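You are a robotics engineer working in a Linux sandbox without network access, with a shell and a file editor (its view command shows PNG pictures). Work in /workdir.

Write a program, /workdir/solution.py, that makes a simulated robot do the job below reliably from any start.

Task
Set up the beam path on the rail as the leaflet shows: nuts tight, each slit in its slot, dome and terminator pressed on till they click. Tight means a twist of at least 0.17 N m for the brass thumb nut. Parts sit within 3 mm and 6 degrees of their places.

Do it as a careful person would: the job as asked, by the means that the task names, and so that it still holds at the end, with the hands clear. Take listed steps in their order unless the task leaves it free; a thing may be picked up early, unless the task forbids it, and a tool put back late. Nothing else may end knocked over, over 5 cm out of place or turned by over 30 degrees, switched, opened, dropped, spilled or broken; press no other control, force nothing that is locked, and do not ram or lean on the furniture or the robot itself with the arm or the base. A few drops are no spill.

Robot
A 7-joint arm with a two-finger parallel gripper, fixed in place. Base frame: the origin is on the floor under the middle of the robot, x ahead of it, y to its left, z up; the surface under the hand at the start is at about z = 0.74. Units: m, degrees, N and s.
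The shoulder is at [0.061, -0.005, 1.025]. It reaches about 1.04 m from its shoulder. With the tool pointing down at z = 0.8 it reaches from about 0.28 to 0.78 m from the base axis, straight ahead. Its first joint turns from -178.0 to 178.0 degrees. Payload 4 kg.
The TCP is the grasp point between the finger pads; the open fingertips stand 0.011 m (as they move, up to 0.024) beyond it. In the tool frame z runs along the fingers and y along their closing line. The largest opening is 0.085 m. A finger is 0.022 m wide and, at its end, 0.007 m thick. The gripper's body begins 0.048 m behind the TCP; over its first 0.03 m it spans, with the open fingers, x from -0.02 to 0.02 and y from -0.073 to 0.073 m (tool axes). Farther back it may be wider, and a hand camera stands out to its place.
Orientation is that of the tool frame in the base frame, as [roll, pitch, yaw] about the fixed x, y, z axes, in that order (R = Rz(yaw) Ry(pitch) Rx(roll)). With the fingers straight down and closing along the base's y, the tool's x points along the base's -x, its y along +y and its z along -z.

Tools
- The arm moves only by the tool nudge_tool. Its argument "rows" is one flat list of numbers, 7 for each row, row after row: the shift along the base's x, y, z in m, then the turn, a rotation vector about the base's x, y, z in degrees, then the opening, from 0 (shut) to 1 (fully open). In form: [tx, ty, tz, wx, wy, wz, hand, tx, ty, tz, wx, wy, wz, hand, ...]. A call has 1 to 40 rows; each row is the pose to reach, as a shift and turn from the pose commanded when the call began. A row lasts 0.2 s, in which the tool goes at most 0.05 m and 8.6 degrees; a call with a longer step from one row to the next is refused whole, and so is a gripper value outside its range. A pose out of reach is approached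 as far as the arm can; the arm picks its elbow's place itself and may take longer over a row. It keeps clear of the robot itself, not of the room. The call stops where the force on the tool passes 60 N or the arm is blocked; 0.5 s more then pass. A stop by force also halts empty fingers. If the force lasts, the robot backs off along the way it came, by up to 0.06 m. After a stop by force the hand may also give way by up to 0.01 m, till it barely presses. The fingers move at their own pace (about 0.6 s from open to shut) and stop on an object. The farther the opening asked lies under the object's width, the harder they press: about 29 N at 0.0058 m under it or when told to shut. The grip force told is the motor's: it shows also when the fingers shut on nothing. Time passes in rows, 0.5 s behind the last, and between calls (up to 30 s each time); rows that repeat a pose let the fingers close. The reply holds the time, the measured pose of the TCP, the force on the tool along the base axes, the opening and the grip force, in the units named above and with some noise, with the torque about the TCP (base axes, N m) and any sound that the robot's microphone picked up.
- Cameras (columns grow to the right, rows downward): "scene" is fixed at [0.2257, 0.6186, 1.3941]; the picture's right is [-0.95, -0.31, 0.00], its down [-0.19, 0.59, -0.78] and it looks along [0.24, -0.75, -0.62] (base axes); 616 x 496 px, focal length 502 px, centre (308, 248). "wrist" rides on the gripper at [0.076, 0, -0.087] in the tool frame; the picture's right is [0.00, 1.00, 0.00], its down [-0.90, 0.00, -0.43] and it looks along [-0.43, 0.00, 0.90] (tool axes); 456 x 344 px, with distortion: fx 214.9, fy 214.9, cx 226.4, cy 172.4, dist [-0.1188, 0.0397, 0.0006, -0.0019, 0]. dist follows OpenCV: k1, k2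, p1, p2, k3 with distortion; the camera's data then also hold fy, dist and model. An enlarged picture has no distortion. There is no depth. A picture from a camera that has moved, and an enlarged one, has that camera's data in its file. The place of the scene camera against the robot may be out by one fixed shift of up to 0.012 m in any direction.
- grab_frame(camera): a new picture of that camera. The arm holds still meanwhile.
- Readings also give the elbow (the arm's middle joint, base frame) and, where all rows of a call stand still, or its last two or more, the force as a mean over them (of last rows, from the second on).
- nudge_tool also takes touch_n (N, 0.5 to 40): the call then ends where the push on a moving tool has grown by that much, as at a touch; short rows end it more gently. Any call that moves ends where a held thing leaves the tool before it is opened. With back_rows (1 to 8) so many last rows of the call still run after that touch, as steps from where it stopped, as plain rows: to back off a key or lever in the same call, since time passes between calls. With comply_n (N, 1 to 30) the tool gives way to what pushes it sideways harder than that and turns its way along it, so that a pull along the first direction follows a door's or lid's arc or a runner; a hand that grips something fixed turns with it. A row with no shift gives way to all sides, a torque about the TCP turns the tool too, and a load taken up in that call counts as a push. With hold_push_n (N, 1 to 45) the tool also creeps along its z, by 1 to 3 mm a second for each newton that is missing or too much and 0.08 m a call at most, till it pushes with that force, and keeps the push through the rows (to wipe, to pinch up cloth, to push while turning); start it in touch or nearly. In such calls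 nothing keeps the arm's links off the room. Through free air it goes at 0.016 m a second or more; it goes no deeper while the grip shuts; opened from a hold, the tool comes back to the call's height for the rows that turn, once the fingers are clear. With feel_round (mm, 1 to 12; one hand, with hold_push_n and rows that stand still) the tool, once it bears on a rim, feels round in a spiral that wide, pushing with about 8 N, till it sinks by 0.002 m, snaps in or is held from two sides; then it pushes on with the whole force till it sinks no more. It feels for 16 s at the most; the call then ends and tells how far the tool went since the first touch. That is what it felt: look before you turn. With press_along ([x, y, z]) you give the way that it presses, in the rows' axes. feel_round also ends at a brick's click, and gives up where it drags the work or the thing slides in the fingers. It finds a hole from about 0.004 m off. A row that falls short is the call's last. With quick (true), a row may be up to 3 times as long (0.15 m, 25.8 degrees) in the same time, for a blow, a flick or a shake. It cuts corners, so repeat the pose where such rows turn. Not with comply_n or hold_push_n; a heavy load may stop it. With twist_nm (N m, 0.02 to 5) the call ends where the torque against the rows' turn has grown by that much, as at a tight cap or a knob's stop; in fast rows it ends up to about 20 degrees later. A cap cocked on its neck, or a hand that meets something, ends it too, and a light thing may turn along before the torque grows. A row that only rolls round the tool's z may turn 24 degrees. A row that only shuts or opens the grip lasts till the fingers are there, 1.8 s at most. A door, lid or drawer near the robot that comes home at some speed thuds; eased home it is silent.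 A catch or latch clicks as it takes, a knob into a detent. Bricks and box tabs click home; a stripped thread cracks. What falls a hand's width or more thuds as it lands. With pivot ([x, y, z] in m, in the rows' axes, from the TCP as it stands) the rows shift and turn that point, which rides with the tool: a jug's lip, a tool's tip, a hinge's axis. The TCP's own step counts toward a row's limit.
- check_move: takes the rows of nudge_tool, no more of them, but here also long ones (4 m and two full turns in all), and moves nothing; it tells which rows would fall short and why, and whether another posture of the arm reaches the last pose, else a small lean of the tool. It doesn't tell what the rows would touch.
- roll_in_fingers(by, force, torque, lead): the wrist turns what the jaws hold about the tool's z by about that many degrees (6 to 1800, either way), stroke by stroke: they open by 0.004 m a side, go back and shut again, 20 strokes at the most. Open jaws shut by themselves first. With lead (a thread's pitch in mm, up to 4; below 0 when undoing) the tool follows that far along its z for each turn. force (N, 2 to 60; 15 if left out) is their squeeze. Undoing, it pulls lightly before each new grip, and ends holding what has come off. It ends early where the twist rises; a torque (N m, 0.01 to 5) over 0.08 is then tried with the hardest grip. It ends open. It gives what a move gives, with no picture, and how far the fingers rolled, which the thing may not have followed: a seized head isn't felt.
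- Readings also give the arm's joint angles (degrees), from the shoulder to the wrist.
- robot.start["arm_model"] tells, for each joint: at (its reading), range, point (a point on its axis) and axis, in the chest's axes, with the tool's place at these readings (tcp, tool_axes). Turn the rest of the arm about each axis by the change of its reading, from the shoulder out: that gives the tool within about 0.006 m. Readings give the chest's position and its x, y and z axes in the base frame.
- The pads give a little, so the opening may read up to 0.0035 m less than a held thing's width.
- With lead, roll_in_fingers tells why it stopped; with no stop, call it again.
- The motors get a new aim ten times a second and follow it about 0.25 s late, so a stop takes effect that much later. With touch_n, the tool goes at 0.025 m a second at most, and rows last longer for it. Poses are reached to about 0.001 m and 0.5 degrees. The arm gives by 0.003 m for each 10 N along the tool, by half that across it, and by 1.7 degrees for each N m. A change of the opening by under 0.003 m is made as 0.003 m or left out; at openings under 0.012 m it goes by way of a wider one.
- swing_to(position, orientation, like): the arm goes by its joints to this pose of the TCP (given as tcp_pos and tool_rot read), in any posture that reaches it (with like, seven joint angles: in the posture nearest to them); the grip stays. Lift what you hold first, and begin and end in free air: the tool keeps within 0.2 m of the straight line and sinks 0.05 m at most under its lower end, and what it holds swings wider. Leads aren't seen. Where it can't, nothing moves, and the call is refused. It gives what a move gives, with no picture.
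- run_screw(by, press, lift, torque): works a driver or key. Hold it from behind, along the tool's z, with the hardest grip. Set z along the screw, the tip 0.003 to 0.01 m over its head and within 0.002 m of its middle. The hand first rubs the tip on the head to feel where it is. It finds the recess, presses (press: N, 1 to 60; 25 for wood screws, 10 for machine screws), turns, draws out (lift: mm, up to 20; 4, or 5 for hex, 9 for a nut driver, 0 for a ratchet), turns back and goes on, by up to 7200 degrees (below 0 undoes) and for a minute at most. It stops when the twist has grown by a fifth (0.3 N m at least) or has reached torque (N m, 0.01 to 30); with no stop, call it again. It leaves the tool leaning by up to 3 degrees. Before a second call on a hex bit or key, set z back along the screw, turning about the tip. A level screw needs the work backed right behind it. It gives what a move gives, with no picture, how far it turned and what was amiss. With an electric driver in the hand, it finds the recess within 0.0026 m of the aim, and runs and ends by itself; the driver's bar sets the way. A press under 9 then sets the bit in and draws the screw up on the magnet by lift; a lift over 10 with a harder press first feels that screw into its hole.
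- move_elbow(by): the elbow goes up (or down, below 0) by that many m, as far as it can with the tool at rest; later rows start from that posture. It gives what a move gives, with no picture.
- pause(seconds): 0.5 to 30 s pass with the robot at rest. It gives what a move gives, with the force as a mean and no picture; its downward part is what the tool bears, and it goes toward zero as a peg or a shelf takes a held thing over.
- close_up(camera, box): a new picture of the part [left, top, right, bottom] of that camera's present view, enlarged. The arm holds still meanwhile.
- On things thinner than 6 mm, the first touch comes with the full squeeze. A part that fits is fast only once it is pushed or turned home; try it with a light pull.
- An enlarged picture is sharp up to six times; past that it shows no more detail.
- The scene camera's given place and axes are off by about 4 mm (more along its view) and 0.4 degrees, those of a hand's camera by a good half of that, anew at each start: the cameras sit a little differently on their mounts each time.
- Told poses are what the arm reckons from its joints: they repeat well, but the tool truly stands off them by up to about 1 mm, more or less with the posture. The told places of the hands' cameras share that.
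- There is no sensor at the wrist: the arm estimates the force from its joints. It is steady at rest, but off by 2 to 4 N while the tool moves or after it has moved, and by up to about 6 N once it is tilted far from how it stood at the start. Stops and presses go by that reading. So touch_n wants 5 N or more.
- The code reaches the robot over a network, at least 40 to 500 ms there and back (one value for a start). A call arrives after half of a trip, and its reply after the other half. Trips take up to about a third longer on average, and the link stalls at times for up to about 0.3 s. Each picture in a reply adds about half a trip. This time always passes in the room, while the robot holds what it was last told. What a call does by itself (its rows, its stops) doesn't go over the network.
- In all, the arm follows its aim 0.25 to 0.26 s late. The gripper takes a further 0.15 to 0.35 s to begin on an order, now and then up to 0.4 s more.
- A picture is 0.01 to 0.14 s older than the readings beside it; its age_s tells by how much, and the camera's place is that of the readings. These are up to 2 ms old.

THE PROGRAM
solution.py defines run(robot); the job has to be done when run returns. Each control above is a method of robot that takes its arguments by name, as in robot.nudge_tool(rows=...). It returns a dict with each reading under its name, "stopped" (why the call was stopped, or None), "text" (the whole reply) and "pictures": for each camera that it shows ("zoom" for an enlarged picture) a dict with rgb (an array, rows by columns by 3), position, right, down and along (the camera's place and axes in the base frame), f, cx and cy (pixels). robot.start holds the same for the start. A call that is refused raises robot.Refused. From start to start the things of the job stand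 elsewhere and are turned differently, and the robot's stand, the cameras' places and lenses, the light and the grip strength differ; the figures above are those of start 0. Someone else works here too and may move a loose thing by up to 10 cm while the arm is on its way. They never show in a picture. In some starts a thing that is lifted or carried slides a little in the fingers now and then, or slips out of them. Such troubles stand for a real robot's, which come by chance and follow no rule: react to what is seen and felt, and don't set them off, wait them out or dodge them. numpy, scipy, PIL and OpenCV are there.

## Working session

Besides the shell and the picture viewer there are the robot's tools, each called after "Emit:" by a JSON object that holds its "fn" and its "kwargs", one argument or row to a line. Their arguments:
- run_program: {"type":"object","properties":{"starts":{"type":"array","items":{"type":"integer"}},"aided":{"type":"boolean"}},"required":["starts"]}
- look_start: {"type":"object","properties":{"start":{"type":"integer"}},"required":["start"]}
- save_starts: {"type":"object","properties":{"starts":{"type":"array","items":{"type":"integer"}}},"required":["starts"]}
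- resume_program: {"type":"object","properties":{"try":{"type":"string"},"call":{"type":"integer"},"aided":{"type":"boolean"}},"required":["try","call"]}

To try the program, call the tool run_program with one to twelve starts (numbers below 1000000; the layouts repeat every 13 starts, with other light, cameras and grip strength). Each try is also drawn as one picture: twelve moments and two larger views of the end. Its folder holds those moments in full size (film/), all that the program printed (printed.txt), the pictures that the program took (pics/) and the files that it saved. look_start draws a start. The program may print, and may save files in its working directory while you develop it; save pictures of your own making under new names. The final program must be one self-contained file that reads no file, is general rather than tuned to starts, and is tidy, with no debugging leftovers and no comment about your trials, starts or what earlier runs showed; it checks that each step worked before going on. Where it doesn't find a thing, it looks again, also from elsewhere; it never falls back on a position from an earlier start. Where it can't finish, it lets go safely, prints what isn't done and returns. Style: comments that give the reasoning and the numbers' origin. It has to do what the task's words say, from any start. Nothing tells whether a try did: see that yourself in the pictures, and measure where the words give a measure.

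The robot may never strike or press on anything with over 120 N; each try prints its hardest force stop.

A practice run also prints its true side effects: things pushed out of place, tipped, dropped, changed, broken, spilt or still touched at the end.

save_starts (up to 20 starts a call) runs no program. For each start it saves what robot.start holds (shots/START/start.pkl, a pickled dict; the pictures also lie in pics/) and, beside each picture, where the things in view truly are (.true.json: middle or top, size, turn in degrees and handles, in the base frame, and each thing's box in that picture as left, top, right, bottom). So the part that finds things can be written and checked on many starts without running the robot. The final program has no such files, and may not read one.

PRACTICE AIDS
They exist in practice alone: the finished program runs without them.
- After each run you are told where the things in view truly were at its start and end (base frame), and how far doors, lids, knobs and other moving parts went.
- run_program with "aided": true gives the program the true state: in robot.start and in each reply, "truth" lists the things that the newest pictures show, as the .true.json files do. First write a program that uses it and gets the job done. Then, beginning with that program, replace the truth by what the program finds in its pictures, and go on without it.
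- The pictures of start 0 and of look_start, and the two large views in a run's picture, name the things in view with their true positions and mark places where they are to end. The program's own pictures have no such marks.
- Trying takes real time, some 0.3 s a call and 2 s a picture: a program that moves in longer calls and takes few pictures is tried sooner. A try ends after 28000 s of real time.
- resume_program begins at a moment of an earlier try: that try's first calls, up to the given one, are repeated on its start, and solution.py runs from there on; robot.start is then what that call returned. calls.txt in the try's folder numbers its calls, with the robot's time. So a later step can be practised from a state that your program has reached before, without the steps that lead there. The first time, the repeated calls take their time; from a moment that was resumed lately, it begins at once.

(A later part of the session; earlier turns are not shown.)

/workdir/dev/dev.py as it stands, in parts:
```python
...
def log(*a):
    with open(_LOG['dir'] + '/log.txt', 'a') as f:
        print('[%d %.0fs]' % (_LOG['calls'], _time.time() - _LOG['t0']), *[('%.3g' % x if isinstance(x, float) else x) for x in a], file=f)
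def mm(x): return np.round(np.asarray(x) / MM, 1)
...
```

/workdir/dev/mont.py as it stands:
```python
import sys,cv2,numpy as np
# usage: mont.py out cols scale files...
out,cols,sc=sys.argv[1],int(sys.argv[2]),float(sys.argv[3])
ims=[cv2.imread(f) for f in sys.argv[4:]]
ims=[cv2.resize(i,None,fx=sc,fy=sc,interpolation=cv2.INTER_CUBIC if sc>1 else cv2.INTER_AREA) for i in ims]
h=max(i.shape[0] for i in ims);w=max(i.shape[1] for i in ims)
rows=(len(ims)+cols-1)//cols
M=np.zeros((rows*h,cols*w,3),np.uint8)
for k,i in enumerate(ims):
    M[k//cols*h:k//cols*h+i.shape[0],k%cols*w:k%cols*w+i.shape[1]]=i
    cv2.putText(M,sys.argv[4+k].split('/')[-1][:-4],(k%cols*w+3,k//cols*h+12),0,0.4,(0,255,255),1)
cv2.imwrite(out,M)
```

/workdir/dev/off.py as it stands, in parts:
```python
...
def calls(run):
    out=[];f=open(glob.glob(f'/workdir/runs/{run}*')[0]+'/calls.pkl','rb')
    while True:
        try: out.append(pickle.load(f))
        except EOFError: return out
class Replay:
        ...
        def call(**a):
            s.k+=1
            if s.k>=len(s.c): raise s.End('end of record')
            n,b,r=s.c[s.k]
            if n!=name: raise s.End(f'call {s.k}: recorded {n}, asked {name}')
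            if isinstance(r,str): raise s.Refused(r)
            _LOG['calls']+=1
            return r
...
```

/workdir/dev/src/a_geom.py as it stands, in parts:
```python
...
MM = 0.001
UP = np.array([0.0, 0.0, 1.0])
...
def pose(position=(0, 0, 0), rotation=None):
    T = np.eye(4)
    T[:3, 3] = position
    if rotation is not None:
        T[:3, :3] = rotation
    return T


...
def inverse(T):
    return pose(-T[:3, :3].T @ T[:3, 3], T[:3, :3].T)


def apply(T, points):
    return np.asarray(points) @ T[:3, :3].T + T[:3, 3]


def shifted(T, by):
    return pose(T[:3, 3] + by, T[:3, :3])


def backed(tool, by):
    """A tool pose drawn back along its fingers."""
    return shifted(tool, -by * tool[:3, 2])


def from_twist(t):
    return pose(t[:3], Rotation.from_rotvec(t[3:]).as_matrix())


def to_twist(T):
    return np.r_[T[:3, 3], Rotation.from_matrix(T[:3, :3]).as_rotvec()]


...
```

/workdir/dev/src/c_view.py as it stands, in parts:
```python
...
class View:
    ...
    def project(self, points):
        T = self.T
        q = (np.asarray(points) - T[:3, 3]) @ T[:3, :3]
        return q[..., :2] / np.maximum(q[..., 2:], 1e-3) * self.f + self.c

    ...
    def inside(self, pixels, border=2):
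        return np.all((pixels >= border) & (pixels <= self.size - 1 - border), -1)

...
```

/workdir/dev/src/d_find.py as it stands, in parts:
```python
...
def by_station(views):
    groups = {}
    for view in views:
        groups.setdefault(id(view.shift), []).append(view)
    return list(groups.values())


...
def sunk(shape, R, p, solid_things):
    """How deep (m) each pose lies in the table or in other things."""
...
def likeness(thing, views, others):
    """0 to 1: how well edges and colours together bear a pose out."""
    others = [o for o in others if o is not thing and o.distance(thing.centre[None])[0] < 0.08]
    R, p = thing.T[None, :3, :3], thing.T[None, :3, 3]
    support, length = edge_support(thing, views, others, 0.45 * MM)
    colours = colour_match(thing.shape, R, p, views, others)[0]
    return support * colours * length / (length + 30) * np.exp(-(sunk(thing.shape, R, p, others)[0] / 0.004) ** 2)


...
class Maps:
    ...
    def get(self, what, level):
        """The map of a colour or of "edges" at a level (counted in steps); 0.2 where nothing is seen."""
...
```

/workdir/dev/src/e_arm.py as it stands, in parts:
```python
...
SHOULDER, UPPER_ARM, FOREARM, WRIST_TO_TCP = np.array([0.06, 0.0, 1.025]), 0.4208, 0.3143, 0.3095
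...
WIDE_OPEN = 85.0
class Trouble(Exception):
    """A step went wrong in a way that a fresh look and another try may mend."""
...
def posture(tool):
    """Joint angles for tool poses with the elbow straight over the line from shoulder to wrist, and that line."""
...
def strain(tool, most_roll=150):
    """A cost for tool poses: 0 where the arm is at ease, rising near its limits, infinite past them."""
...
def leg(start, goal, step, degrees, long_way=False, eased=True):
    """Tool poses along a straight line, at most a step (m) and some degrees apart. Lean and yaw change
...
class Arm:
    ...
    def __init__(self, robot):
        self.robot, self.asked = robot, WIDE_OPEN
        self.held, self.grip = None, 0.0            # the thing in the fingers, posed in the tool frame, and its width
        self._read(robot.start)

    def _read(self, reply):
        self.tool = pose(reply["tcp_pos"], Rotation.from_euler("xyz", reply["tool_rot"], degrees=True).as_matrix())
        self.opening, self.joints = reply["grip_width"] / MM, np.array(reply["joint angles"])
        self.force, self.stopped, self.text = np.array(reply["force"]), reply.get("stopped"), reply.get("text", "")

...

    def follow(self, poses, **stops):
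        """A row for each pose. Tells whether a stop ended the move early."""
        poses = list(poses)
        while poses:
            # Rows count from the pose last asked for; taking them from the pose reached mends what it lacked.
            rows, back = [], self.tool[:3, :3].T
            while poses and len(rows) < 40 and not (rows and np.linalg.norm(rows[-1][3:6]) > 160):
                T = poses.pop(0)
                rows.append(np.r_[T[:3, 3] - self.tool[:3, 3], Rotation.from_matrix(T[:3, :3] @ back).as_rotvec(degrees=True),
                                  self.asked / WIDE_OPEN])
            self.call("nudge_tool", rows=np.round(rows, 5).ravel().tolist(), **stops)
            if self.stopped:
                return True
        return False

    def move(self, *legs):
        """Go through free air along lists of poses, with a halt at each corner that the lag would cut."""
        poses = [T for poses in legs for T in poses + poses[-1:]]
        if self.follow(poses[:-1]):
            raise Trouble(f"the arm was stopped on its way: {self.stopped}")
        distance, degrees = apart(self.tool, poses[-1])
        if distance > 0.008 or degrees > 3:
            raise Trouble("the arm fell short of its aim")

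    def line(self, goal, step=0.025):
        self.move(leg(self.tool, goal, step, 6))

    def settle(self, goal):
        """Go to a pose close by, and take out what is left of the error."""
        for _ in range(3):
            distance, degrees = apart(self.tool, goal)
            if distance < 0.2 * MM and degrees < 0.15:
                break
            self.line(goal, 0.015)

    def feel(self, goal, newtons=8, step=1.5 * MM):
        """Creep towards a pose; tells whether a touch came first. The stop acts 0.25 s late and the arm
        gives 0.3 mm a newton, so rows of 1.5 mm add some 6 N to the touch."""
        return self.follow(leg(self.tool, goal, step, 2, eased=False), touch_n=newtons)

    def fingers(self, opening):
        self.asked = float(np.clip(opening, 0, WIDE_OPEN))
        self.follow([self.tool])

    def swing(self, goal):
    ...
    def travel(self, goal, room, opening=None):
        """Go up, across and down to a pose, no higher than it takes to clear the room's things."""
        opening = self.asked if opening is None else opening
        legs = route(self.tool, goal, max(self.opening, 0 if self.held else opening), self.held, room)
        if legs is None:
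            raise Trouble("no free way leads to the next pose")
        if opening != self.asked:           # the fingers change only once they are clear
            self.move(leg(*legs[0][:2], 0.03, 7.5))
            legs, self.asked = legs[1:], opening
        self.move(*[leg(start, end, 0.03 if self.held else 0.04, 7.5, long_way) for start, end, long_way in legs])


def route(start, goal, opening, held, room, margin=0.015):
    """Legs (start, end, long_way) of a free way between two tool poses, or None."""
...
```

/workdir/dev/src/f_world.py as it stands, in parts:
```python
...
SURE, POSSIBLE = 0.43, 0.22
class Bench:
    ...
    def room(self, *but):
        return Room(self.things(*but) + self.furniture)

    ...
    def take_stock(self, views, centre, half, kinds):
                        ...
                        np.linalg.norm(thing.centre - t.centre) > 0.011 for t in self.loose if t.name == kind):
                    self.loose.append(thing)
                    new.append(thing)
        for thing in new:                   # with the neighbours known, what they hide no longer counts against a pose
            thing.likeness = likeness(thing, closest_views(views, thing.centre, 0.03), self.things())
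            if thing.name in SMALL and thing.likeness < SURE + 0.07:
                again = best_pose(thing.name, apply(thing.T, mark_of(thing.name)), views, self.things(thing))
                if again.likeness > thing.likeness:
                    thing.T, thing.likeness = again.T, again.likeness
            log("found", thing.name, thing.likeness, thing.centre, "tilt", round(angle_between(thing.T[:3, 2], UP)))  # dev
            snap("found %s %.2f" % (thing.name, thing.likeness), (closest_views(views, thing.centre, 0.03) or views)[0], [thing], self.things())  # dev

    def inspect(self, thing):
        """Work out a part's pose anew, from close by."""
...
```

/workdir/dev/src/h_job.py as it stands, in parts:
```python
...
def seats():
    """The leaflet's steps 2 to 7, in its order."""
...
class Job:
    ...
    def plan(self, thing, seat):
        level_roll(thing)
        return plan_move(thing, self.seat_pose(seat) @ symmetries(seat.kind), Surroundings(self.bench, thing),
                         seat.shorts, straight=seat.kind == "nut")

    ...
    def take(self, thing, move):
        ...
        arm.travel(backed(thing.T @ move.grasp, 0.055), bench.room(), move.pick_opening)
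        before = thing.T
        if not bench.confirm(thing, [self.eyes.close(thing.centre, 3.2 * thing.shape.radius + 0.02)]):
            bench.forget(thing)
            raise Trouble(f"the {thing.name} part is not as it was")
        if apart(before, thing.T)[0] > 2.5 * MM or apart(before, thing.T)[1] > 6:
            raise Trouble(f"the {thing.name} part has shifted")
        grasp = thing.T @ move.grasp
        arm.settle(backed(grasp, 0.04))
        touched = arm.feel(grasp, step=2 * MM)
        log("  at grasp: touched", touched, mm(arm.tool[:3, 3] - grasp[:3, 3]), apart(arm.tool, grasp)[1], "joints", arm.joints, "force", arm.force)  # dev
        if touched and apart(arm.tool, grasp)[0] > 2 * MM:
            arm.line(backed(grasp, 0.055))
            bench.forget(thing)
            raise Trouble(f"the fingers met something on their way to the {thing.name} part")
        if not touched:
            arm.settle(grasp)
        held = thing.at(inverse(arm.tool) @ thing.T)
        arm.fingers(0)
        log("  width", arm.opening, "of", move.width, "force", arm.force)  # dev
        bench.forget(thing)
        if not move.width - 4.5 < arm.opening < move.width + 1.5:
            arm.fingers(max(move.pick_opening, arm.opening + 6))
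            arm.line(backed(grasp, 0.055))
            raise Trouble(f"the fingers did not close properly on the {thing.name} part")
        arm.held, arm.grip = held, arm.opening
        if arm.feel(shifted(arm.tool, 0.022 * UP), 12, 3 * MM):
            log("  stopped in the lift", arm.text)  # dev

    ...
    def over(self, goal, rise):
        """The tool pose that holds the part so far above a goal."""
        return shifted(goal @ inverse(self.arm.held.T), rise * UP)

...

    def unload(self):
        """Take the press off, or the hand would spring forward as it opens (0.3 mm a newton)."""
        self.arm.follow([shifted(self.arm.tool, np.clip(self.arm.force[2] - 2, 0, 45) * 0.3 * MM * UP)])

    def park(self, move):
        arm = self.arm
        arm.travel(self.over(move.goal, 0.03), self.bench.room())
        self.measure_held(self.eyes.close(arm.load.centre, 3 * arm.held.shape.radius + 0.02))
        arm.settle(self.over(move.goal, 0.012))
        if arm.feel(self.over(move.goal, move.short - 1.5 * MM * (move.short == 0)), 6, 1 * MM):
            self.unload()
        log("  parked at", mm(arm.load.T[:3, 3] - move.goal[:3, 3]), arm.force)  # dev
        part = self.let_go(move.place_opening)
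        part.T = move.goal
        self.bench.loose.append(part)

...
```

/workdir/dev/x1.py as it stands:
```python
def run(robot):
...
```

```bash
            log("  roll", arm.text.replace("\n", " ; "))  # dev
            if arm.stopped:
                break
        arm.asked = arm.opening
        arm.line(shifted(arm.tool, 0.05 * UP), 0.015)
        return part

    def mount(self, seat):
        bench = self.bench
        while seat.part is None:
            if not any(t.name == seat.kind for t in bench.loose):
                bench.hunt(seat.kind)
            parts = [t for t in bench.loose if t.name == seat.kind]
            plans = [(move.cost, k, move) for k, thing in enumerate(parts) for move in [self.plan(thing, seat)] if move]
            if plans:
                _, k, move = min(plans)
                self.take(parts[k], move)
                self.insert(seat, move)
                self.unload()
                part = self.screw_down() if seat.kind == "nut" else self.let_go(move.place_opening)
                self.check(seat, part)
            else:
                move = self.plan_parking(parts[0])
                self.take(parts[0], move)
                self.park(move)
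E
cat >> dev/dev.py <<'E'
def save_state(job, tag):
    b = job.bench; ts = lambda L: [(t.name, t.T, t.likeness) for t in L]
    _pickle.dump(dict(fixed=ts([b.rail, b.tray, b.mat]), furniture=ts(b.furniture), loose=ts(b.loose), mounted=ts(b.mounted), last=b.last_seen, bare=b.bare_table,
                      seats=[b.mounted.index(s.part) if s.part in b.mounted else None for s in job.seats], mount=job.eyes.mount, lens=job.eyes.lens, in_tool=job.eyes.in_tool, asked=job.arm.asked, calls=_LOG['calls']).__class__(
                      fixed=ts([b.rail, b.tray, b.mat]), furniture=ts(b.furniture), loose=ts(b.loose), mounted=ts(b.mounted), last=b.last_seen, bare=b.bare_table,
                      seats=[b.mounted.index(s.part) if s.part in b.mounted else None for s in job.seats], mount=(job.eyes.mount.error, job.eyes.mount.table_colour), lens=job.eyes.lens, in_tool=job.eyes.in_tool, asked=job.arm.asked, calls=_LOG['calls']),
                 open(_LOG['dir'] + '/state%03d.pkl' % _LOG['calls'], 'wb'))
    log('STATE', tag)
def load_state(robot, path):
    d = _pickle.load(open(path, 'rb'))
    def ts(L):
        out = [Thing(n, SHAPES[n], T) for n, T, _ in L]
        for t, x in zip(out, L): t.likeness = x[2]
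        return out
    start = robot.start; robot.start = {**start, 'pictures': {'wrist': d['lens']}}
    job = Job(robot); b = job.bench
    b.rail, b.tray, b.mat = ts(d['fixed']); b.furniture, b.loose, b.mounted, b.last_seen, b.bare_table = ts(d['furniture']), ts(d['loose']), ts(d['mounted']), d['last'], d['bare']
    for s, k in zip(job.seats, d['seats']): s.part = None if k is None else b.mounted[k]
    job.eyes.mount.error, job.eyes.mount.table_colour = d['mount']; job.eyes.in_tool = d['in_tool']; job.arm.asked = d['asked']; _LOG['calls'] = d['calls']
    return job
E
python3 - <<'E'
p='/workdir/dev/dev.py';s=open(p).read()
a=s.index("    _pickle.dump(dict(fixed=");b=s.index(".__class__(")
s=s[:a]+"    _pickle.dump(dict("+s[b+len(".__class__("):].lstrip()
open(p,'w').write(s)
E
cat > dev/x1.py <<'E'
def run(robot):
    job=Job(Recorder(robot));job.bench.survey()
    for seat in job.seats[:4]:
        save_state(job,seat.kind);job.mount(seat)
    save_state(job,'end')
E
python3 dev/build.py dev dev/x1.py; cd dev; export OMP_NUM_THREADS=1 OPENBLAS_NUM_THREADS=1; python3 - <<'E'
from off import *
for k in list(LARGE)+list(SMALL):
    t0=time.time();g=grasps(k);print(k,len(g[0]),'%.1fs'%(time.time()-t0),g[2].min().round(2),[(round(angle_between(r[:3,2],UP)),round(a)) for r,a in rests(k)])
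E
sed -i 's/t,sc=find_upright(k,M,V,\[z\],th);/t=find_upright(k,M,V,[z],th);sc=t.likeness;/' t20.py; python3 t20.py 009_start13 009_start14 009_start15 009_start18
```

```text
1926 lines
teal 1680 0.1s 0.96 [(0, 27), (90, 20), (90, 20), (90, 13), (90, 13), (114, 20), (180, 41)]
silver 1680 0.1s 0.96 [(0, 27), (90, 20), (90, 20), (90, 13), (90, 13), (114, 20), (180, 41)]
detector 1680 0.1s 0.96 [(0, 21), (51, 8), (90, 38), (90, 30), (108, 23), (132, 16), (146, 7), (148, 7), (180, 7)]
stage 1560 0.1s 2.03 [(0, 46), (61, 15), (61, 15), (92, 7), (180, 52)]
screen 1660 0.1s 1.21 [(30, 8), (90, 14), (90, 59), (90, 59), (179, 11)]
red 1670 0.2s 1.07 [(0, 4), (86, 57), (90, 11), (180, 10)]
blue 1670 0.2s 1.07 [(0, 4), (86, 57), (90, 11), (180, 10)]
green 1670 0.2s 1.07 [(0, 4), (86, 57), (90, 11), (180, 10)]
purple 1670 0.2s 1.07 [(0, 4), (86, 57), (90, 11), (180, 10)]
orange 1680 0.2s 0.96 [(0, 19), (90, 25), (90, 62), (180, 16)]
powder 800 0.3s 1.66 [(0, 68), (90, 5), (180, 68)]
dome 800 0.3s 1.5 [(0, 45), (90, 6), (172, 4)]
yellow 1670 0.2s 1.07 [(0, 4), (86, 57), (90, 11), (180, 10)]
nut 740 0.3s 2.15 [(0, 39), (45, 4), (90, 6), (180, 64)]
terminator 800 0.3s 1.39 [(0, 12), (90, 7), (180, 28)]
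white 1670 0.2s 1.07 [(0, 4), (86, 57), (90, 11), (180, 10)]
009_start13 [163. 159. 141.] 6s  rail 0.45 [ 0.594 -0.124] -93 tray 0.57 [ 0.45  -0.467] 0 mat 0.41 [0.499 0.222] 0 leaflet 0.39 [ 0.748 -0.208] -18
009_start14 [168. 174. 175.] 5s  rail 0.39 [0.471 0.525] -41 tray 0.52 [0.617 0.162] 45 mat 0.32 [0.165 0.685] 45 leaflet 0.50 [0.627 0.544] 33
009_start15 [161. 160. 150.] 5s  rail 0.48 [ 0.524 -0.113] -92 tray 0.53 [ 0.402 -0.473] 0 mat 0.47 [0.459 0.232] 4 leaflet 0.32 [ 0.664 -0.143] -11
009_start18 [172. 180. 181.] 5s  rail 0.40 [ 0.524 -0.21 ] 146 tray 0.48 [ 0.453 -0.52 ] 0 mat 0.44 [0.503 0.17 ] 2 leaflet 0.39 [ 0.78 -0.16] -2
```

Emit:
{"fn": "run_program", "kwargs": {
  "starts": [0]
}}

```text
start 0: the program ran to its end; ended at 283 s after 160 calls; force stops 0; side effects: none; picture: runs/010_start0/film.png
truly, at the start (base frame, m): alignment rail middle [0.577, -0.126, 0.788], turned -94.0 degrees; silver slit holder middle [0.43, 0.26, 0.772], turned -90.0 degrees; sample stage middle [0.439, 0.157, 0.762], turned -90.0 degrees; teal slit holder middle [0.58, 0.26, 0.772], turned -90.0 degrees; strip detector middle [0.58, 0.156, 0.783], turned -90.0 degrees; brass scatter screen middle [0.523, 0.208, 0.774], turned -90.0 degrees; orange foil cassette middle [0.573, -0.379, 0.763], turned 19.0 degrees; red divergence slit middle [0.59, -0.487, 0.755], turned -125.0 degrees; yellow beam mask middle [0.502, -0.559, 0.771], turned -111.0 degrees; blue guard slit middle [0.651, -0.422, 0.763], turned -134.0 degrees; green receiving slit middle [0.549, -0.564, 0.771], turned -172.0 degrees; white beta filter middle [0.609, -0.435, 0.763], turned 134.0 degrees; purple attenuator middle [0.477, -0.49, 0.774], turned -90.0 degrees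; orange foil cassette middle [0.477, -0.45, 0.774], turned -90.0 degrees; pink powder mount middle [0.441, -0.355, 0.751], turned -71.0 degrees; brass thumb nut middle [0.331, -0.424, 0.749], turned -72.0 degrees
truly, at the end (base frame, m): alignment rail middle [0.577, -0.126, 0.788], turned -94.0 degrees; silver slit holder middle [0.586, -0.024, 0.784], turned -94.0 degrees; sample stage middle [0.589, -0.121, 0.774], turned -94.0 degrees; teal slit holder middle [0.574, -0.217, 0.784], turned -94.0 degrees; strip detector middle [0.568, -0.309, 0.795], turned -94.0 degrees; brass scatter screen middle [0.523, 0.208, 0.774], turned -90.0 degrees; orange foil cassette middle [0.573, -0.379, 0.763], turned 19.0 degrees; red divergence slit middle [0.59, -0.487, 0.755], turned -125.0 degrees; yellow beam mask middle [0.502, -0.559, 0.771], turned -111.0 degrees; blue guard slit middle [0.651, -0.422, 0.763], turned -134.0 degrees; green receiving slit middle [0.549, -0.564, 0.771], turned -172.0 degrees; white beta filter middle [0.609, -0.435, 0.763], turned 134.0 degrees; purple attenuator middle [0.477, -0.49, 0.774], turned -90.0 degrees; orange foil cassette middle [0.477, -0.45, 0.774], turned -90.0 degrees; pink powder mount middle [0.441, -0.355, 0.751], turned -71.0 degrees; brass thumb nut middle [0.331, -0.424, 0.749], turned -72.0 degrees
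```

```bash
cd /workdir && cut -c1-230 runs/010_start0/log.txt; grep -n "touch_n" runs/010_start0/calls.log | sed -n 3p | cut -c1-900
```

```text
[11 19s] overview [('rail', np.float64(0.41), array([ 0.591, -0.126]), -94), ('tray', np.float64(0.54), array([ 0.448, -0.467]), 0), ('mat', np.float64(0.45), array([0.497, 0.219]), 0), ('leaflet', np.float64(0.45), array([ 0.744,
[54 64s] mount [ 2.7 -1.1 -2.1] [ 0.149 -0.107  0.021]
[54 66s]   candidates teal [np.float64(0.53)]
[54 68s]   candidates silver [np.float64(0.46)]
[54 70s]   candidates detector [np.float64(0.48)]
[54 72s]   candidates stage [np.float64(0.6)]
[54 73s]   candidates screen [np.float64(0.45)]
[54 73s] found teal 0.533 [0.578 0.259 0.773] tilt 1
[54 73s] found silver 0.446 [0.43  0.259 0.773] tilt 1
[54 73s] found detector 0.482 [0.578 0.156 0.784] tilt 0
[54 73s] found stage 0.595 [0.438 0.157 0.764] tilt 0
[54 73s] found screen 0.447 [0.521 0.208 0.776] tilt 1
[54 75s]   candidates red [np.float64(0.23), np.float64(0.24)]
[54 78s]   candidates blue [np.float64(0.32), np.float64(0.46)]
[54 81s]   candidates green [np.float64(0.62), np.float64(0.34)]
[54 85s]   candidates purple [np.float64(0.63), np.float64(0.63)]
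[54 91s]   candidates orange [np.float64(0.72), np.float64(0.7), np.float64(0.19)]
[54 94s]   candidates powder [np.float64(0.68), np.float64(0.68)]
[54 97s]   candidates dome [np.float64(0.44), np.float64(0.76)]
[54 101s]   candidates yellow [np.float64(0.54), np.float64(0.54)]
[54 106s]   candidates nut [np.float64(0.7), np.float64(0.67), np.float64(0.76), np.float64(0.68), np.float64(0.35)]
[54 111s]   candidates terminator [np.float64(0.51), np.float64(0.18), np.float64(0.27), np.float64(0.14), np.float64(0.29)]
[54 121s]   candidates white [np.float64(0.12), np.float64(0.17), np.float64(0.22), np.float64(0.49), np.float64(0.38)]
[54 123s] found red 0.49 [ 0.589 -0.488  0.755] tilt 90
[54 124s] found blue 0.455 [ 0.672 -0.434  0.769] tilt 90
[54 124s] found green 0.639 [ 0.548 -0.565  0.771] tilt 0
[54 124s] found purple 0.627 [ 0.476 -0.491  0.774] tilt 0
[54 124s] found orange 0.719 [ 0.572 -0.38   0.763] tilt 1
[54 124s] found orange 0.705 [ 0.477 -0.45   0.774] tilt 1
[54 124s] found powder 0.683 [ 0.44  -0.356  0.751] tilt 14
[54 124s] found dome 0.775 [ 0.419 -0.474  0.761] tilt 0
[54 124s] found yellow 0.544 [ 0.501 -0.56   0.771] tilt 0
[54 124s] found nut 0.756 [ 0.423 -0.569  0.756] tilt 1
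[54 124s] found nut 0.696 [ 0.346 -0.565  0.756] tilt 1
[54 124s] found nut 0.68 [ 0.346 -0.48   0.756] tilt 1
[54 124s] found nut 0.669 [ 0.331 -0.424  0.75 ] tilt 13
[54 124s] found terminator 0.514 [ 0.419 -0.525  0.762] tilt 0
[54 125s] found white 0.503 [ 0.608 -0.436  0.763] tilt 0
[54 126s] STATE silver
[54 126s] take silver cost 0.957 lean in part 0 lean 1 tip [ 0.  0. 30.] 56 54 0
[58 148s] confirm silver was 0.446 now 0.456 moved [ 0.4  0.5 -0.5] 0.821
[62 153s]   at grasp: touched False [ 0.8 -0.  -0.4] 0.238 joints [ 36.8  38.9   4.7 101.6  -4.9  39.7  60.7] force [0.2 0.4 2.4]
[66 156s]   width 44.1 of 44 force [-2.5 -0.9  3.3]
[69 166s]   held silver 0.472 first 0.472 change in tool [-2.   0.4  1. ] [-0.266 -0.884 -0.407]
[69 166s] rail support 0.679 moved [ 0.4 -1.1 -0.1] 0.204
[73 171s]   held silver 0.43 first 0.43 change in tool [ 0.  -0.2  0.2] [ 0.062 -0.055 -0.055]
[73 171s] rail support 0.58 moved [-0.1  0.2 -0.3] 0.145
[76 174s]   lined up [-0.1 -0.  20. ] joints [ 2.  43.7  8.9 83.2 -8.6 54.1 95.5] force [-0.4 -1.2 -3.6]
[77 179s]   touched True off seat [0.4 0.1 0.1] force [ 0.8  1.  -0.5] stopped in row 21: the force on the tool changed by as much as was asked; the commanded pose now lies on the row's line, as far along as the tool got
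[81 183s] rail support 0.706 moved [ 0.  -0.6 -0.1] 0.0496
[81 183s]   check silver 0.442 off seat [-0.3 -0.1 -0.1] 0.181
[81 183s] STATE stage
[81 183s] take stage cost 2.03 lean in part 0 lean 0 tip [ 0.  0. 11.] 59.4 57.4 0
[84 187s] confirm stage was 0.595 now 0.645 moved [ 0.1 -0.9 -0.4] 0.168
[88 191s]   at grasp: touched False [ 0.9 -0.5  0.1] 0.324 joints [ 39.1  38.5  24.8 112.8 -27.5  34.3   4. ] force [-0.7  0.7  1.8]
[92 194s]   width 46.8 of 47.4 force [-0.4  0.6  1.6]
[95 202s]   held stage 0.578 first 0.578 change in tool [-0.5  0.7  0.9] [0.013 0.619 0.072]
[95 202s] rail support 0.767 moved [-1.1  0.7 -0.1] 0.0391
[99 207s]   held stage 0.455 first 0.455 change in tool [ 0.1 -0.3  0.1] [ 0.035 -0.329  0.009]
[99 207s] rail support 0.772 moved [-0.   0.1 -0. ] 0.0799
[102 210s]   lined up [-0.9 -0.4 18.9] joints [  3.4  48.   29.3  83.8 -26.5  55.   29.9] force [ 2.  -0.3  0. ]
[103 215s]   touched True off seat [-0.4  0.1  0.8] force [1.5 0.2 1.6] stopped in row 20: the force on the tool changed by as much as was asked; the commanded pose now lies on the row's line, as far along as the tool got
[107 219s] rail support 0.759 moved [-0.1 -0.2 -0.2] 0.0881
[107 219s]   check stage 0.687 off seat [-0.2 -0.4  0.3] 0.195
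[107 219s] STATE teal
[107 219s] take teal cost 1.16 lean in part 0 lean 1 tip [ 0.  0. 30.] 56 54 0
[110 224s] confirm teal was 0.533 now 0.561 moved [ 1.3  0.9 -0.6] 1.04
[114 228s]   at grasp: touched False [0.1 0.1 0.3] 0.278 joints [28.8 52.5  6.8 70.5 -7.1 58.  68.8] force [ 0.  -0.3  1.2]
[118 232s]   width 44.1 of 44 force [-2.2  0.   1.8]
[121 242s]   held teal 0.605 first 0.605 change in tool [-0.8 -1.1  1.5] [-0.322 -0.365  0.078]
[121 243s] rail support 0.927 moved [ 1.  -0.  -0.1] 0.0581
[125 247s]   held teal 0.544 first 0.544 change in tool [ 0.3  0.5 -0.2] [-0.026  0.105 -0.082]
[125 247s] rail support 0.957 moved [ 0.5  1.1 -0. ] 0.0493
[128 250s]   lined up [ 1.5 -0.  19.7] joints [-17.2  47.3  10.2  75.6  -8.7  58.2 114.6] force [ 0.1  1.5 -3.1]
[129 255s]   touched True off seat [-0.3 -0.1  0.5] force [-0.7 -0.2 -0.9] stopped in row 21: the force on the tool changed by as much as was asked; the commanded pose now lies on the row's line, as far along as the tool got
[133 259s] rail support 0.924 moved [-0.2  0.1 -0. ] 0.0783
[133 259s]   check teal 0.661 off seat [-0.2 -0.1  0.2] 0.353
[133 259s] STATE detector
[133 260s] take detector cost 1.12 lean in part 0 lean 0 tip [ 0.  0. 41.] 58 56 0
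[137 266s] confirm detector was 0.482 now 0.54 moved [ 0.7 -0.6 -0.4] 0.139
[141 270s]   at grasp: touched False [-0.3 -0.2  0.2] 0.079 joints [ 42.8  55.2  51.1  82.1 -45.1  64.3 -74.3] force [ 0.2 -0.1  1.6]
[145 273s]   width 46 of 46 force [-1.  -0.4  0.7]
[148 283s]   held detector 0.691 first 0.691 change in tool [-1.6  0.8  0.6] [-0.005 -0.163  0.147]
[148 283s] rail support 0.822 moved [-0.1  1.2  0. ] 0.0742
[152 288s]   held detector 0.643 first 0.643 change in tool [-0.3  0.4  0.6] [-0.074  0.107 -0.087]
[152 288s] rail support 0.845 moved [-0.5  0.3 -0. ] 0.0696
[155 291s]   lined up [ 0.5 -0.7 20.4] joints [ -8.7  57.7  50.3  66.4 -42.1  73.8 -37.7] force [ 0.2  0.1 -3. ]
[156 297s]   touched True off seat [-0.6 -0.   0.4] force [-0.4 -1.9 -1. ] stopped in row 21: the force on the tool changed by as much as was asked; the commanded pose now lies on the row's line, as far along as the tool got
[160 301s] rail support 0.852 moved [-0.1 -0.4 -0.1] 0.0288
[160 301s]   check detector 0.619 off seat [-0.1  0.   0. ] 0.32
[160 301s] STATE end
77:77 nudge_tool {'rows': 24, 'touch_n': 8} | clock: 148.1 ; tcp_pos: [0.6011, -0.0244, 0.8123] ; tool_rot: [-180.0, -0.5, 86.0] ; force: [0.8, 1.0, -0.5] ; moment: [0.07, 0.29, -0.14] ; grip_width: 0.0441 ; grasp_force: 28.9 ; joint angles: [1.9, 45.2, 8.5, 84.4, -8.5, 51.0, 95.4] ; elbow: [0.3591, 0.005, 1.3209] ; joints allow a turn about the tool's z of: [310.0, -130.0] ; chest position: [0.0001, -0.0, 1.0247] ; chest axes: [[1.0, 0.0, 0.0], [0.0, 1.0, 0.0], [0.0, 0.0, 1.0]] ; stopped in row 21: the force on the tool changed by as much as was asked; the commanded pose now lies on the row's line, as far along as the tool got
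```

```bash
cd /workdir/dev && python3 - <<'E'
from off import *
c=calls('010_start0');aim=None
for k in list(range(58,66))+list(range(69,78))+list(range(121,130)):
    n,a,r=c[k]
    if n!='nudge_tool': continue
    j=k-1
    while 'tcp_pos' not in c[j][2]: j-=1
    rows=np.reshape(a['rows'],(-1,7));d=np.subtract(r['tcp_pos'],c[j][2]['tcp_pos'])
    print(k,len(rows),'asked',mm(rows[-1,:3]),rows[-1,3:6].round(2),'got',mm(d),'err',mm(d-rows[-1,:3]),r['force'],r['clock'])
E
cd ..; python3 dev/mont.py pics/m.png 4 1 runs/010_start0/o054*found*.jpg 2>/dev/null; ls runs/010_start0/*.jpg | wc -l;  python3 dev/mont.py pics/m.png 4 1 $(ls runs/010_start0/o054*found*.jpg | sed -n '6,7p') $(ls runs/010_start0/o0[5-8]*.jpg | grep -v found) runs/010_start0/o099*jpg runs/010_start0/o152*jpg
```

```text
59 2 asked [  0.4  -0.5 -16.4] [0.74 0.04 0.21] got [ -0.4  -0.7 -16.7] err [-0.8 -0.2 -0.3] [0.3, -0.7, 2.4] 118.7
60 1 asked [0.8 0.2 0.3] [ 0.24 -0.06  0.31] got [1.2 0.6 0.5] err [0.4 0.4 0.2] [0.4, -1.3, 2.4] 119.5
61 1 asked [-0.4 -0.4 -0.2] [-0.26 -0.16 -0.19] got [-1.  -0.4 -0.7] err [-0.6 -0.  -0.5] [-0.9, -1.3, 2.2] 120.2
62 20 asked [  0.4   0.1 -39.5] [ 0.04  0.24 -0.18] got [  1.2   0.1 -39.9] err [ 0.8 -0.  -0.4] [0.2, 0.4, 2.4] 124.8
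63 1 asked [-0.8  0.   0.4] [ 0.04  0.14 -0.18] got [-1.2 -0.1  1.5] err [-0.4 -0.1  1.1] [0.2, 0.6, 1.1] 125.6
64 1 asked [ 0.4  0.1 -1.1] [ 0.14 -0.26  0.31] got [ 1.1  0.2 -1.3] err [ 0.7  0.1 -0.2] [-0.1, -0.6, 1.3] 126.4
65 1 asked [-0.7 -0.1  0.2] [ 0.04  0.14 -0.18] got [-1.1 -0.4  0. ] err [-0.4 -0.3 -0.2] [-0.2, -0.5, 1.3] 127.1
70 8 asked [  1.    0.7 -76.6] [ 1.13  0.14 -0.82] got [  1.2   0.9 -77.1] err [ 0.2  0.2 -0.5] [-0.9, 0.0, -3.0] 139.1
71 1 asked [-0.2 -0.2  0.5] [ 0.2  -0.31  0.18] got [ 0.  -0.1  0. ] err [ 0.2  0.1 -0.5] [-0.5, 0.3, -3.4] 139.9
72 1 asked [-0.2 -0.1  0.5] [0.03 0.2  0.18] got [ 0.2 -0.1  1.6] err [ 0.4 -0.   1.1] [0.0, -0.1, -3.1] 140.7
74 1 asked [-0.3  0.2 -4.4] [-0.15  0.22 -0.38] got [-1.2  0.4 -5. ] err [-0.9  0.2 -0.6] [-0.4, -0.9, -2.9] 141.7
75 1 asked [ 0.9 -0.2  0.6] [ 0.   -0.39  0.11] got [1.2 0.2 0.8] err [0.3 0.4 0.2] [-0.7, -1.1, -3.5] 142.4
76 1 asked [-0.3 -0.4 -0.2] [-0.16  0.12  0.12] got [-0.1 -0.3  0.2] err [0.2 0.1 0.4] [-0.4, -1.2, -3.6] 143.3
77 24 asked [ -0.2  -0.1 -28. ] [ 0.01 -0.29  0.12] got [ -0.1  -0.2 -19.9] err [ 0.1 -0.1  8.1] [0.8, 1.0, -0.5] 148.1
122 8 asked [  2.3  -0.1 -76.2] [0.46 0.29 0.01] got [  2.4  -0.1 -76.8] err [ 0.1 -0.  -0.6] [1.2, 0.6, -1.7] 222.4
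123 1 asked [-0.1  0.   0.6] [-0.07 -0.07  0.11] got [ 0.1 -0.2  0.5] err [ 0.2 -0.2 -0.1] [1.0, 0.5, -1.7] 223.2
124 1 asked [-0.2  0.2  0.1] [-0.06  0.03  0.11] got [-0.8 -0.4  1. ] err [-0.6 -0.6  0.9] [1.6, 1.3, -2.1] 223.9
126 1 asked [ 0.6  1.5 -4.2] [-0.14  0.07 -0.42] got [ 1.   2.2 -4.5] err [ 0.4  0.7 -0.3] [0.9, 1.3, -1.8] 225.0
127 1 asked [-0.4 -0.7  0.3] [-0.14  0.07 -0.02] got [-0.8 -0.7 -0.1] err [-0.4 -0.  -0.4] [0.7, 1.4, -2.0] 225.8
128 1 asked [0.4 0.  0.4] [-0.14  0.07  0.08] got [ 0.5 -1.   0.5] err [ 0.1 -1.   0.1] [0.1, 1.5, -3.1] 226.6
129 24 asked [ -0.1   1.  -27.7] [ 0.54 -0.28  0.07] got [  0.1   1.3 -19.2] err [0.2 0.3 8.5] [-0.7, -0.2, -0.9] 231.4
36
```

View /workdir/pics/m.png

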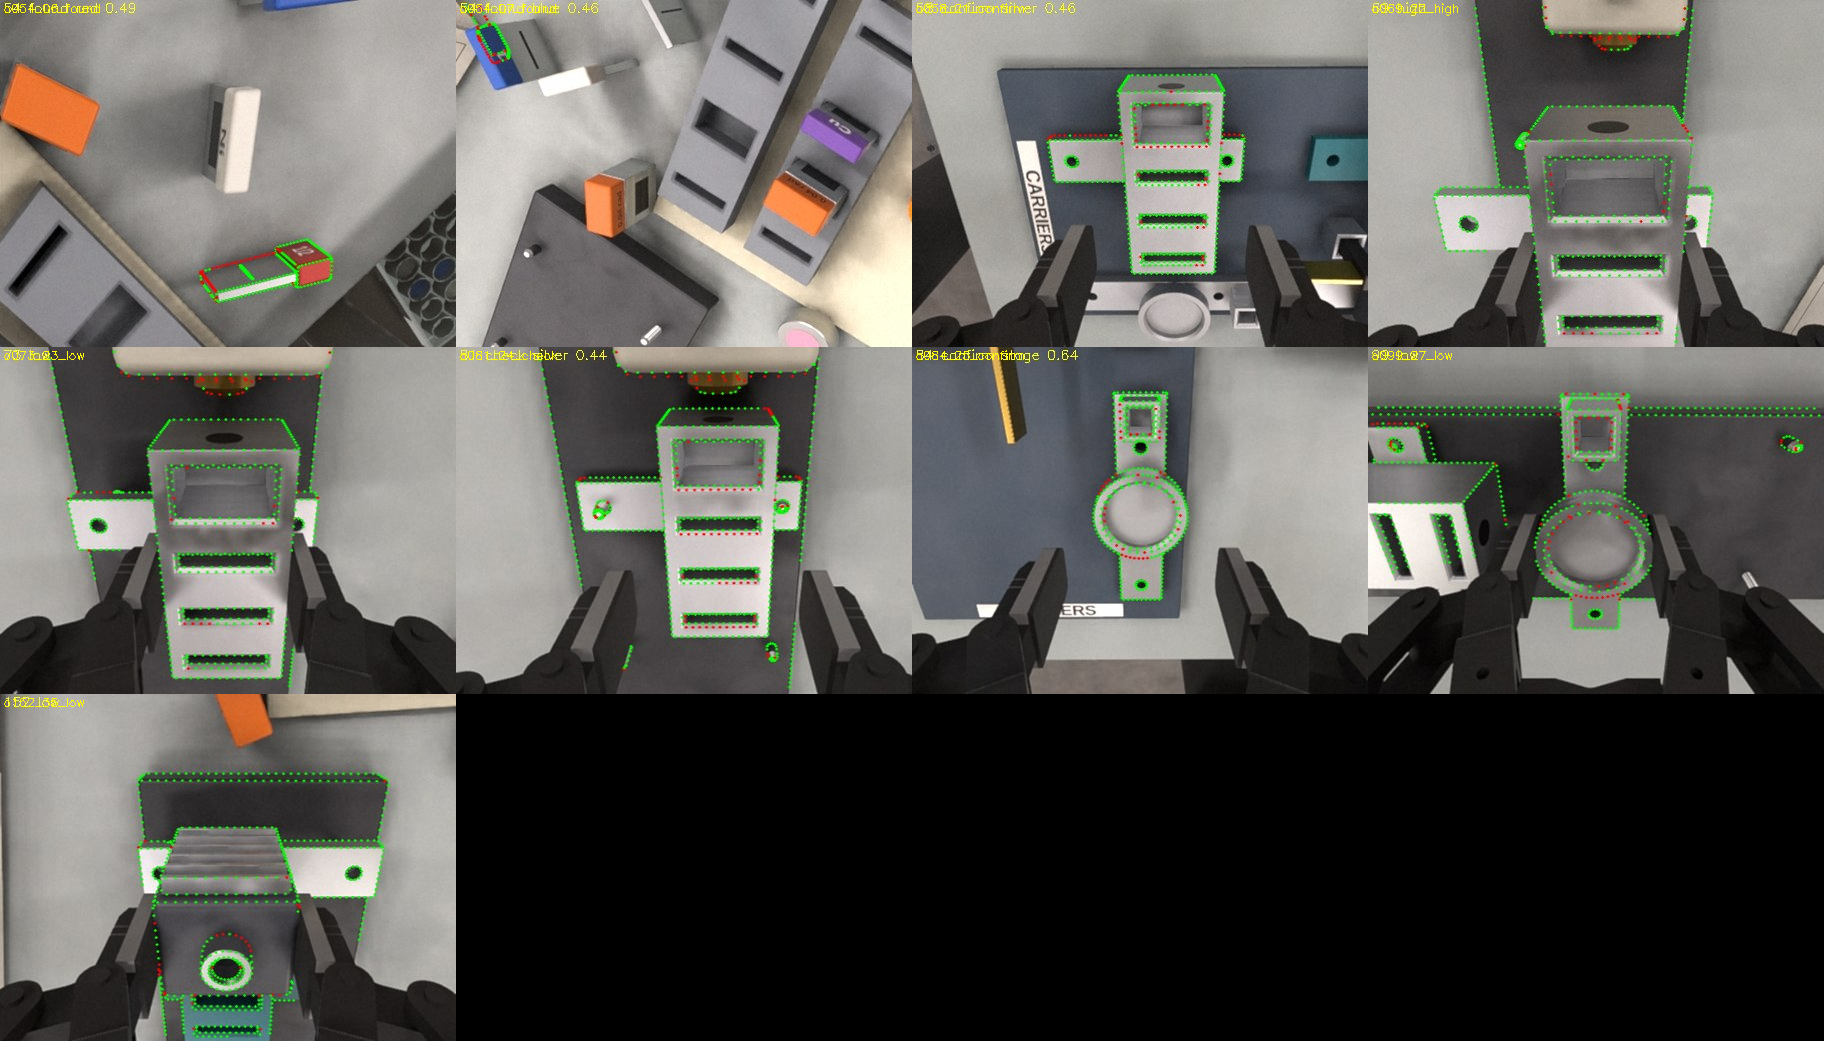

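```bash
cd /workdir/dev && python3 - <<'E'
from off import *
c=calls('010_start0');aim=None;E=[]
def P(r): return pose(r["tcp_pos"], Rotation.from_euler("xyz", r["tool_rot"], degrees=True).as_matrix())
for k,(n,a,r) in enumerate(c[:78]):
    if n=='swing_to': aim=pose(a['position'],Rotation.from_euler("xyz", a["orientation"], degrees=True).as_matrix())
    elif n=='nudge_tool' and aim is not None:
        row=np.reshape(a['rows'],(-1,7))[-1];aim=pose(aim[:3,3]+row[:3],Rotation.from_rotvec(row[3:6],degrees=True).as_matrix()@aim[:3,:3])
    else: continue
    if aim is not None:
        T=P(r);e=np.r_[(T-aim)[:3,3]*1e3,Rotation.from_matrix(T[:3,:3]@aim[:3,:3].T).as_rotvec(degrees=True)];E.append(e)
        print(k,n[:5],len(a.get('rows',[]))//7,e.round(2))
print(np.mean(E[:-1],0),np.std(E[:-1],0))
E
```

```text
2 swing 0 [ 0.7   0.05  0.2  -0.09 -0.05 -0.1 ]
4 swing 0 [ 0.15 -0.1   0.   -0.05 -0.09  0.1 ]
6 swing 0 [ 0.5   0.8   0.2   0.08 -0.1  -0.14]
8 swing 0 [-0.55  0.3   0.2   0.05 -0.09  0.  ]
10 swing 0 [-0.3   0.65  0.2  -0.17 -0.09 -0.12]
12 nudge 17 [-0.04 -0.37 -0.4   0.05  0.09  0.12]
19 nudge 38 [-0.1   0.1   0.1  -0.06 -0.24 -0.01]
26 nudge 34 [ 0.11  0.38  0.42 -0.24  0.05  0.04]
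27 nudge 22 [ 0.1  -0.01  0.04  0.08 -0.03 -0.16]
34 nudge 34 [ 0.03 -0.3  -0.1  -0.14  0.09  0.08]
41 nudge 30 [ 0.17 -0.12 -0.5  -0.09  0.06 -0.01]
48 nudge 27 [-0.11 -0.54 -0.27 -0.11 -0.05  0.1 ]
55 nudge 1 [-0.11 -0.54 -0.27 -0.11 -0.05  0.1 ]
56 nudge 32 [ 0.23 -0.31 -0.28 -0.19 -0.03 -0.02]
57 nudge 23 [ 0.56 -0.35  0.55  0.03  0.01  0.  ]
59 nudge 2 [-0.2  -0.59  0.22 -0.21  0.07 -0.31]
60 nudge 1 [ 0.24 -0.23  0.39  0.05  0.22 -0.12]
61 nudge 1 [-0.32 -0.27 -0.14  0.01 -0.02  0.06]
62 nudge 20 [ 0.49 -0.31 -0.57 -0.03 -0.17  0.24]
63 nudge 1 [ 0.1  -0.45  0.5  -0.17  0.09 -0.07]
64 nudge 1 [ 0.81 -0.39  0.27 -0.21 -0.06  0.11]
65 nudge 1 [ 0.42 -0.73  0.04 -0.25 -0.2   0.3 ]
66 nudge 1 [ 0.32 -0.23 -0.06  0.25 -0.1  -0.2 ]
67 nudge 8 [ 0.42 -0.33 -0.16  0.35 -0.2  -0.1 ]
68 nudge 26 [-0.   -0.73  0.08  0.08 -0.17  0.12]
70 nudge 8 [ 0.17 -0.56 -0.38 -0.11  0.13 -0.06]
71 nudge 1 [ 0.34 -0.49 -0.84 -0.15 -0.07 -0.25]
72 nudge 1 [ 0.71 -0.52  0.3  -0.08 -0.38  0.07]
74 nudge 1 [-0.16 -0.28 -0.29 -0.09  0.01 -0.04]
75 nudge 1 [ 0.17  0.16 -0.08  0.07 -0.11 -0.17]
76 nudge 1 [ 0.4   0.3   0.33  0.05  0.19 -0.28]
77 nudge 24 [ 0.53  0.24  8.44 -0.28  0.2  -0.2 ]
[ 0.169 -0.195 -0.01  -0.045 -0.041 -0.023] [0.319 0.376 0.328 0.136 0.127 0.143]
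```

```bash
cd /workdir && python3 - <<'E'
p='dev/src/e_arm.py';s=open(p).read()
s=s.replace('''        self._read(robot.start)

''','''        self._read(robot.start)
        self.aim = self.tool                        # the pose last asked for, from which rows count

''')
s=s.replace('''        self.force, self.stopped, self.text =''','''        self.elbow = np.array(reply["elbow"])
        self.force, self.stopped, self.text =''')
old=s[s.index("    def follow(self, poses, **stops):"):s.index("    def move(self, *legs):")]
s=s.replace(old,'''    def follow(self, poses, **stops):
        """A row for each pose. Tells whether a stop ended the move early."""
        poses = list(poses)
        while poses:
            rows, start = [], self.aim
            while poses and len(rows) < 40 and not (rows and np.linalg.norm(rows[-1][3:6]) > 160):
                end = poses.pop(0)
                rows.append(np.r_[(end - start)[:3, 3], Rotation.from_matrix(end[:3, :3] @ start[:3, :3].T).as_rotvec(degrees=True),
                                  self.asked / WIDE_OPEN])
            try:
                self.call("nudge_tool", rows=np.round(rows, 5).ravel().tolist(), **stops)
            except Trouble:
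                self.aim = self.tool
                raise
            if self.stopped:
                self.aim = self.tool
                return True
            # Each move misses its aim anew by some 0.35 mm, so only a lasting miss is worth heeding.
            self.aim = end @ from_twist(0.2 * to_twist(inverse(end) @ self.tool)) if np.abs(self.force).max() < 7 else end
        return False

''')
old=s[s.index("    def line(self, goal, step=0.025):"):s.index("    def feel(self, goal")]
s=s.replace(old,'''    def line(self, goal, step=0.025):
        self.move(leg(self.aim, goal, step, 6))

''')
s=s.replace("return self.follow(leg(self.tool, goal, step, 2, eased=False), touch_n=newtons)","return self.follow(leg(self.aim, goal, step, 2, eased=False), touch_n=newtons)")
s=s.replace("        self.follow([self.tool])\n","        self.follow([self.aim])\n")
s=s.replace('''        if self.stopped:
            raise Trouble(f"the arm was stopped in a swing: {self.stopped}")
''','''        self.aim = self.tool
        if self.stopped:
            raise Trouble(f"the arm was stopped in a swing: {self.stopped}")

    def raise_elbow(self):
        """Rows let the elbow wander aside, while strain() reckons with it on top."""
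        sag = SHOULDER[2] + UPPER_ARM * math.cos(math.radians(posture(self.tool)[0][1])) - self.elbow[2]
        if sag > 0.015:
            self.call("move_elbow", by=sag + 0.02)
            log("  elbow", sag, self.joints)  # dev
''')
s=s.replace("legs = route(self.tool, goal,","legs = route(self.aim, goal,")
s=s.replace('''        if opening != self.asked:           # the fingers change only once they are clear
            self.move(leg(*legs[0][:2], 0.03, 7.5))
            legs, self.asked = legs[1:], opening
        self.move(*[leg(start, end, 0.03 if self.held else 0.04, 7.5, long_way) for start, end, long_way in legs])
''','''        legs = [leg(start, end, 0.03 if self.held else 0.04, 7.5, long_way) for start, end, long_way in legs]
        if opening != self.asked and len(legs[0]) > 1:      # the fingers change only once they are clear
            self.move(legs.pop(0))
        self.asked = opening
        self.move(*legs)
        self.raise_elbow()
''')
open(p,'w').write(s)
p='dev/src/h_job.py';s=open(p).read()
s=s.replace('''        if not touched:
            arm.settle(grasp)
''','')
s=s.replace("arm.settle(backed(grasp, 0.04))","arm.line(backed(grasp, 0.045))")
s=s.replace("arm.settle(","arm.line(")
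old=s[s.index("    def unload(self):"):s.index("    def park(self, move):")]
s=s.replace(old,'')
s=s.replace('''        if arm.feel(self.over(move.goal, move.short - 1.5 * MM * (move.short == 0)), 6, 1 * MM):
            self.unload()
''','''        arm.feel(self.over(move.goal, move.short - 1.5 * MM * (move.short == 0)), 6, 1 * MM)
''')
s=s.replace("                self.unload()\n","")
s=s.replace("shifted(arm.tool, 0.022 * UP)","shifted(arm.aim, 0.022 * UP)").replace("shifted(arm.tool, 0.05 * UP)","shifted(arm.aim, 0.05 * UP)")
s=s.replace("        arm.asked = arm.opening\n","        arm.asked, arm.aim = arm.opening, arm.tool\n")
open(p,'w').write(s)
p='dev/src/f_world.py';s=open(p).read()
s=s.replace('''                    thing.T, thing.likeness = again.T, again.likeness
''','''                    thing.T, thing.likeness = again.T, again.likeness
            corners = apply(thing.T, thing.shape.corners)
            if sum(any(v.inside(v.project(corners), 0).mean() > 0.7 for v in group) for group in by_station(views)) < 2:
                thing.likeness = min(thing.likeness, SURE - 0.05)       # a part cut off by the frames may fit by chance
''')
open(p,'w').write(s)
p='dev/src/d_find.py';s=open(p).read()
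s=s.replace("    return support * colours * length / (length + 30) * np.exp(-(sunk(thing.shape, R, p, others)[0] / 0.004) ** 2)","    return float(support * colours * length / (length + 30) * np.exp(-(sunk(thing.shape, R, p, others)[0] / 0.004) ** 2))")
open(p,'w').write(s)
E
cd dev; export OMP_NUM_THREADS=1 OPENBLAS_NUM_THREADS=1; cat > prof1.py <<'E'
from off import *
import cProfile,pstats
rb=Replay('010_start0',54);print([k for k in rb.c[160][2] if k!='pictures'])
rb.start=rb.c[48][2]
job=load_state(rb,'/workdir/runs/010_start0/state054.pkl')
def f():
    for seat in job.seats[:1]+job.seats[4:5]:
        t=[t for t in job.bench.loose if t.name==seat.kind][0];t0=time.time();mv=job.plan(t,seat);t1=time.time()
        r=route(job.arm.tool,backed(t.T@mv.grasp,.055),85,None,job.bench.room());print(t1-t0,time.time()-t1,[(x[1][:3,3],x[2]) for x in r])
cProfile.run('f()','/tmp/p');pstats.Stats('/tmp/p').sort_stats('cumtime').print_stats(14)
E
python3 prof1.py | cut -c1-200
```

```text
['stopped', 'text', '1.79 times; it has an f, cx and cy of its own']
0.37200355529785156 0.06609725952148438 [(array([ 0.373, -0.471,  1.004]), False), (array([0.445, 0.26 , 0.856]), True), (array([0.445, 0.26 , 0.856]), False)]
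0.739990234375 0.014995098114013672 [(array([ 0.373, -0.471,  1.004]), False), (array([ 0.424, -0.569,  0.829]), True), (array([ 0.424, -0.569,  0.829]), False)]
Fri Jan  1 03:40:36 2027    /tmp/p

         1083915 function calls (1083893 primitive calls) in 1.195 seconds

   Ordered by: cumulative time
   List reduced from 266 to 14 due to restriction <14>

   ncalls  tottime  percall  cumtime  percall filename:lineno(function)
        1    0.000    0.000    1.195    1.195 {built-in method builtins.exec}
        1    0.000    0.000    1.194    1.194 <string>:1(<module>)
        1    0.000    0.000    1.194    1.194 /workdir/dev/prof1.py:6(f)
        2    0.000    0.000    1.112    0.556 /workdir/dev/src/h_job.py:38(plan)
        2    0.001    0.000    1.091    0.546 /workdir/dev/src/g_plan.py:85(plan_move)
        2    0.075    0.037    0.717    0.359 /workdir/dev/src/g_plan.py:23(grasps)
     1584    0.009    0.000    0.397    0.000 /workdir/dev/src/g_plan.py:18(symmetries)
    18650    0.015    0.000    0.384    0.000 /workdir/dev/src/a_geom.py:34(flat_pose)
    20466    0.156    0.000    0.326    0.000 /workdir/dev/src/a_geom.py:22(turn)
        7    0.002    0.000    0.298    0.043 /workdir/dev/src/b_models.py:9(hand_shape)
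        7    0.070    0.010    0.290    0.041 /workdir/dev/src/a_geom.py:129(__init__)
        6    0.000    0.000    0.282    0.047 /workdir/dev/src/g_plan.py:115(cheapest)
       53    0.000    0.000    0.275    0.005 /workdir/dev/src/g_plan.py:67(cost)
```

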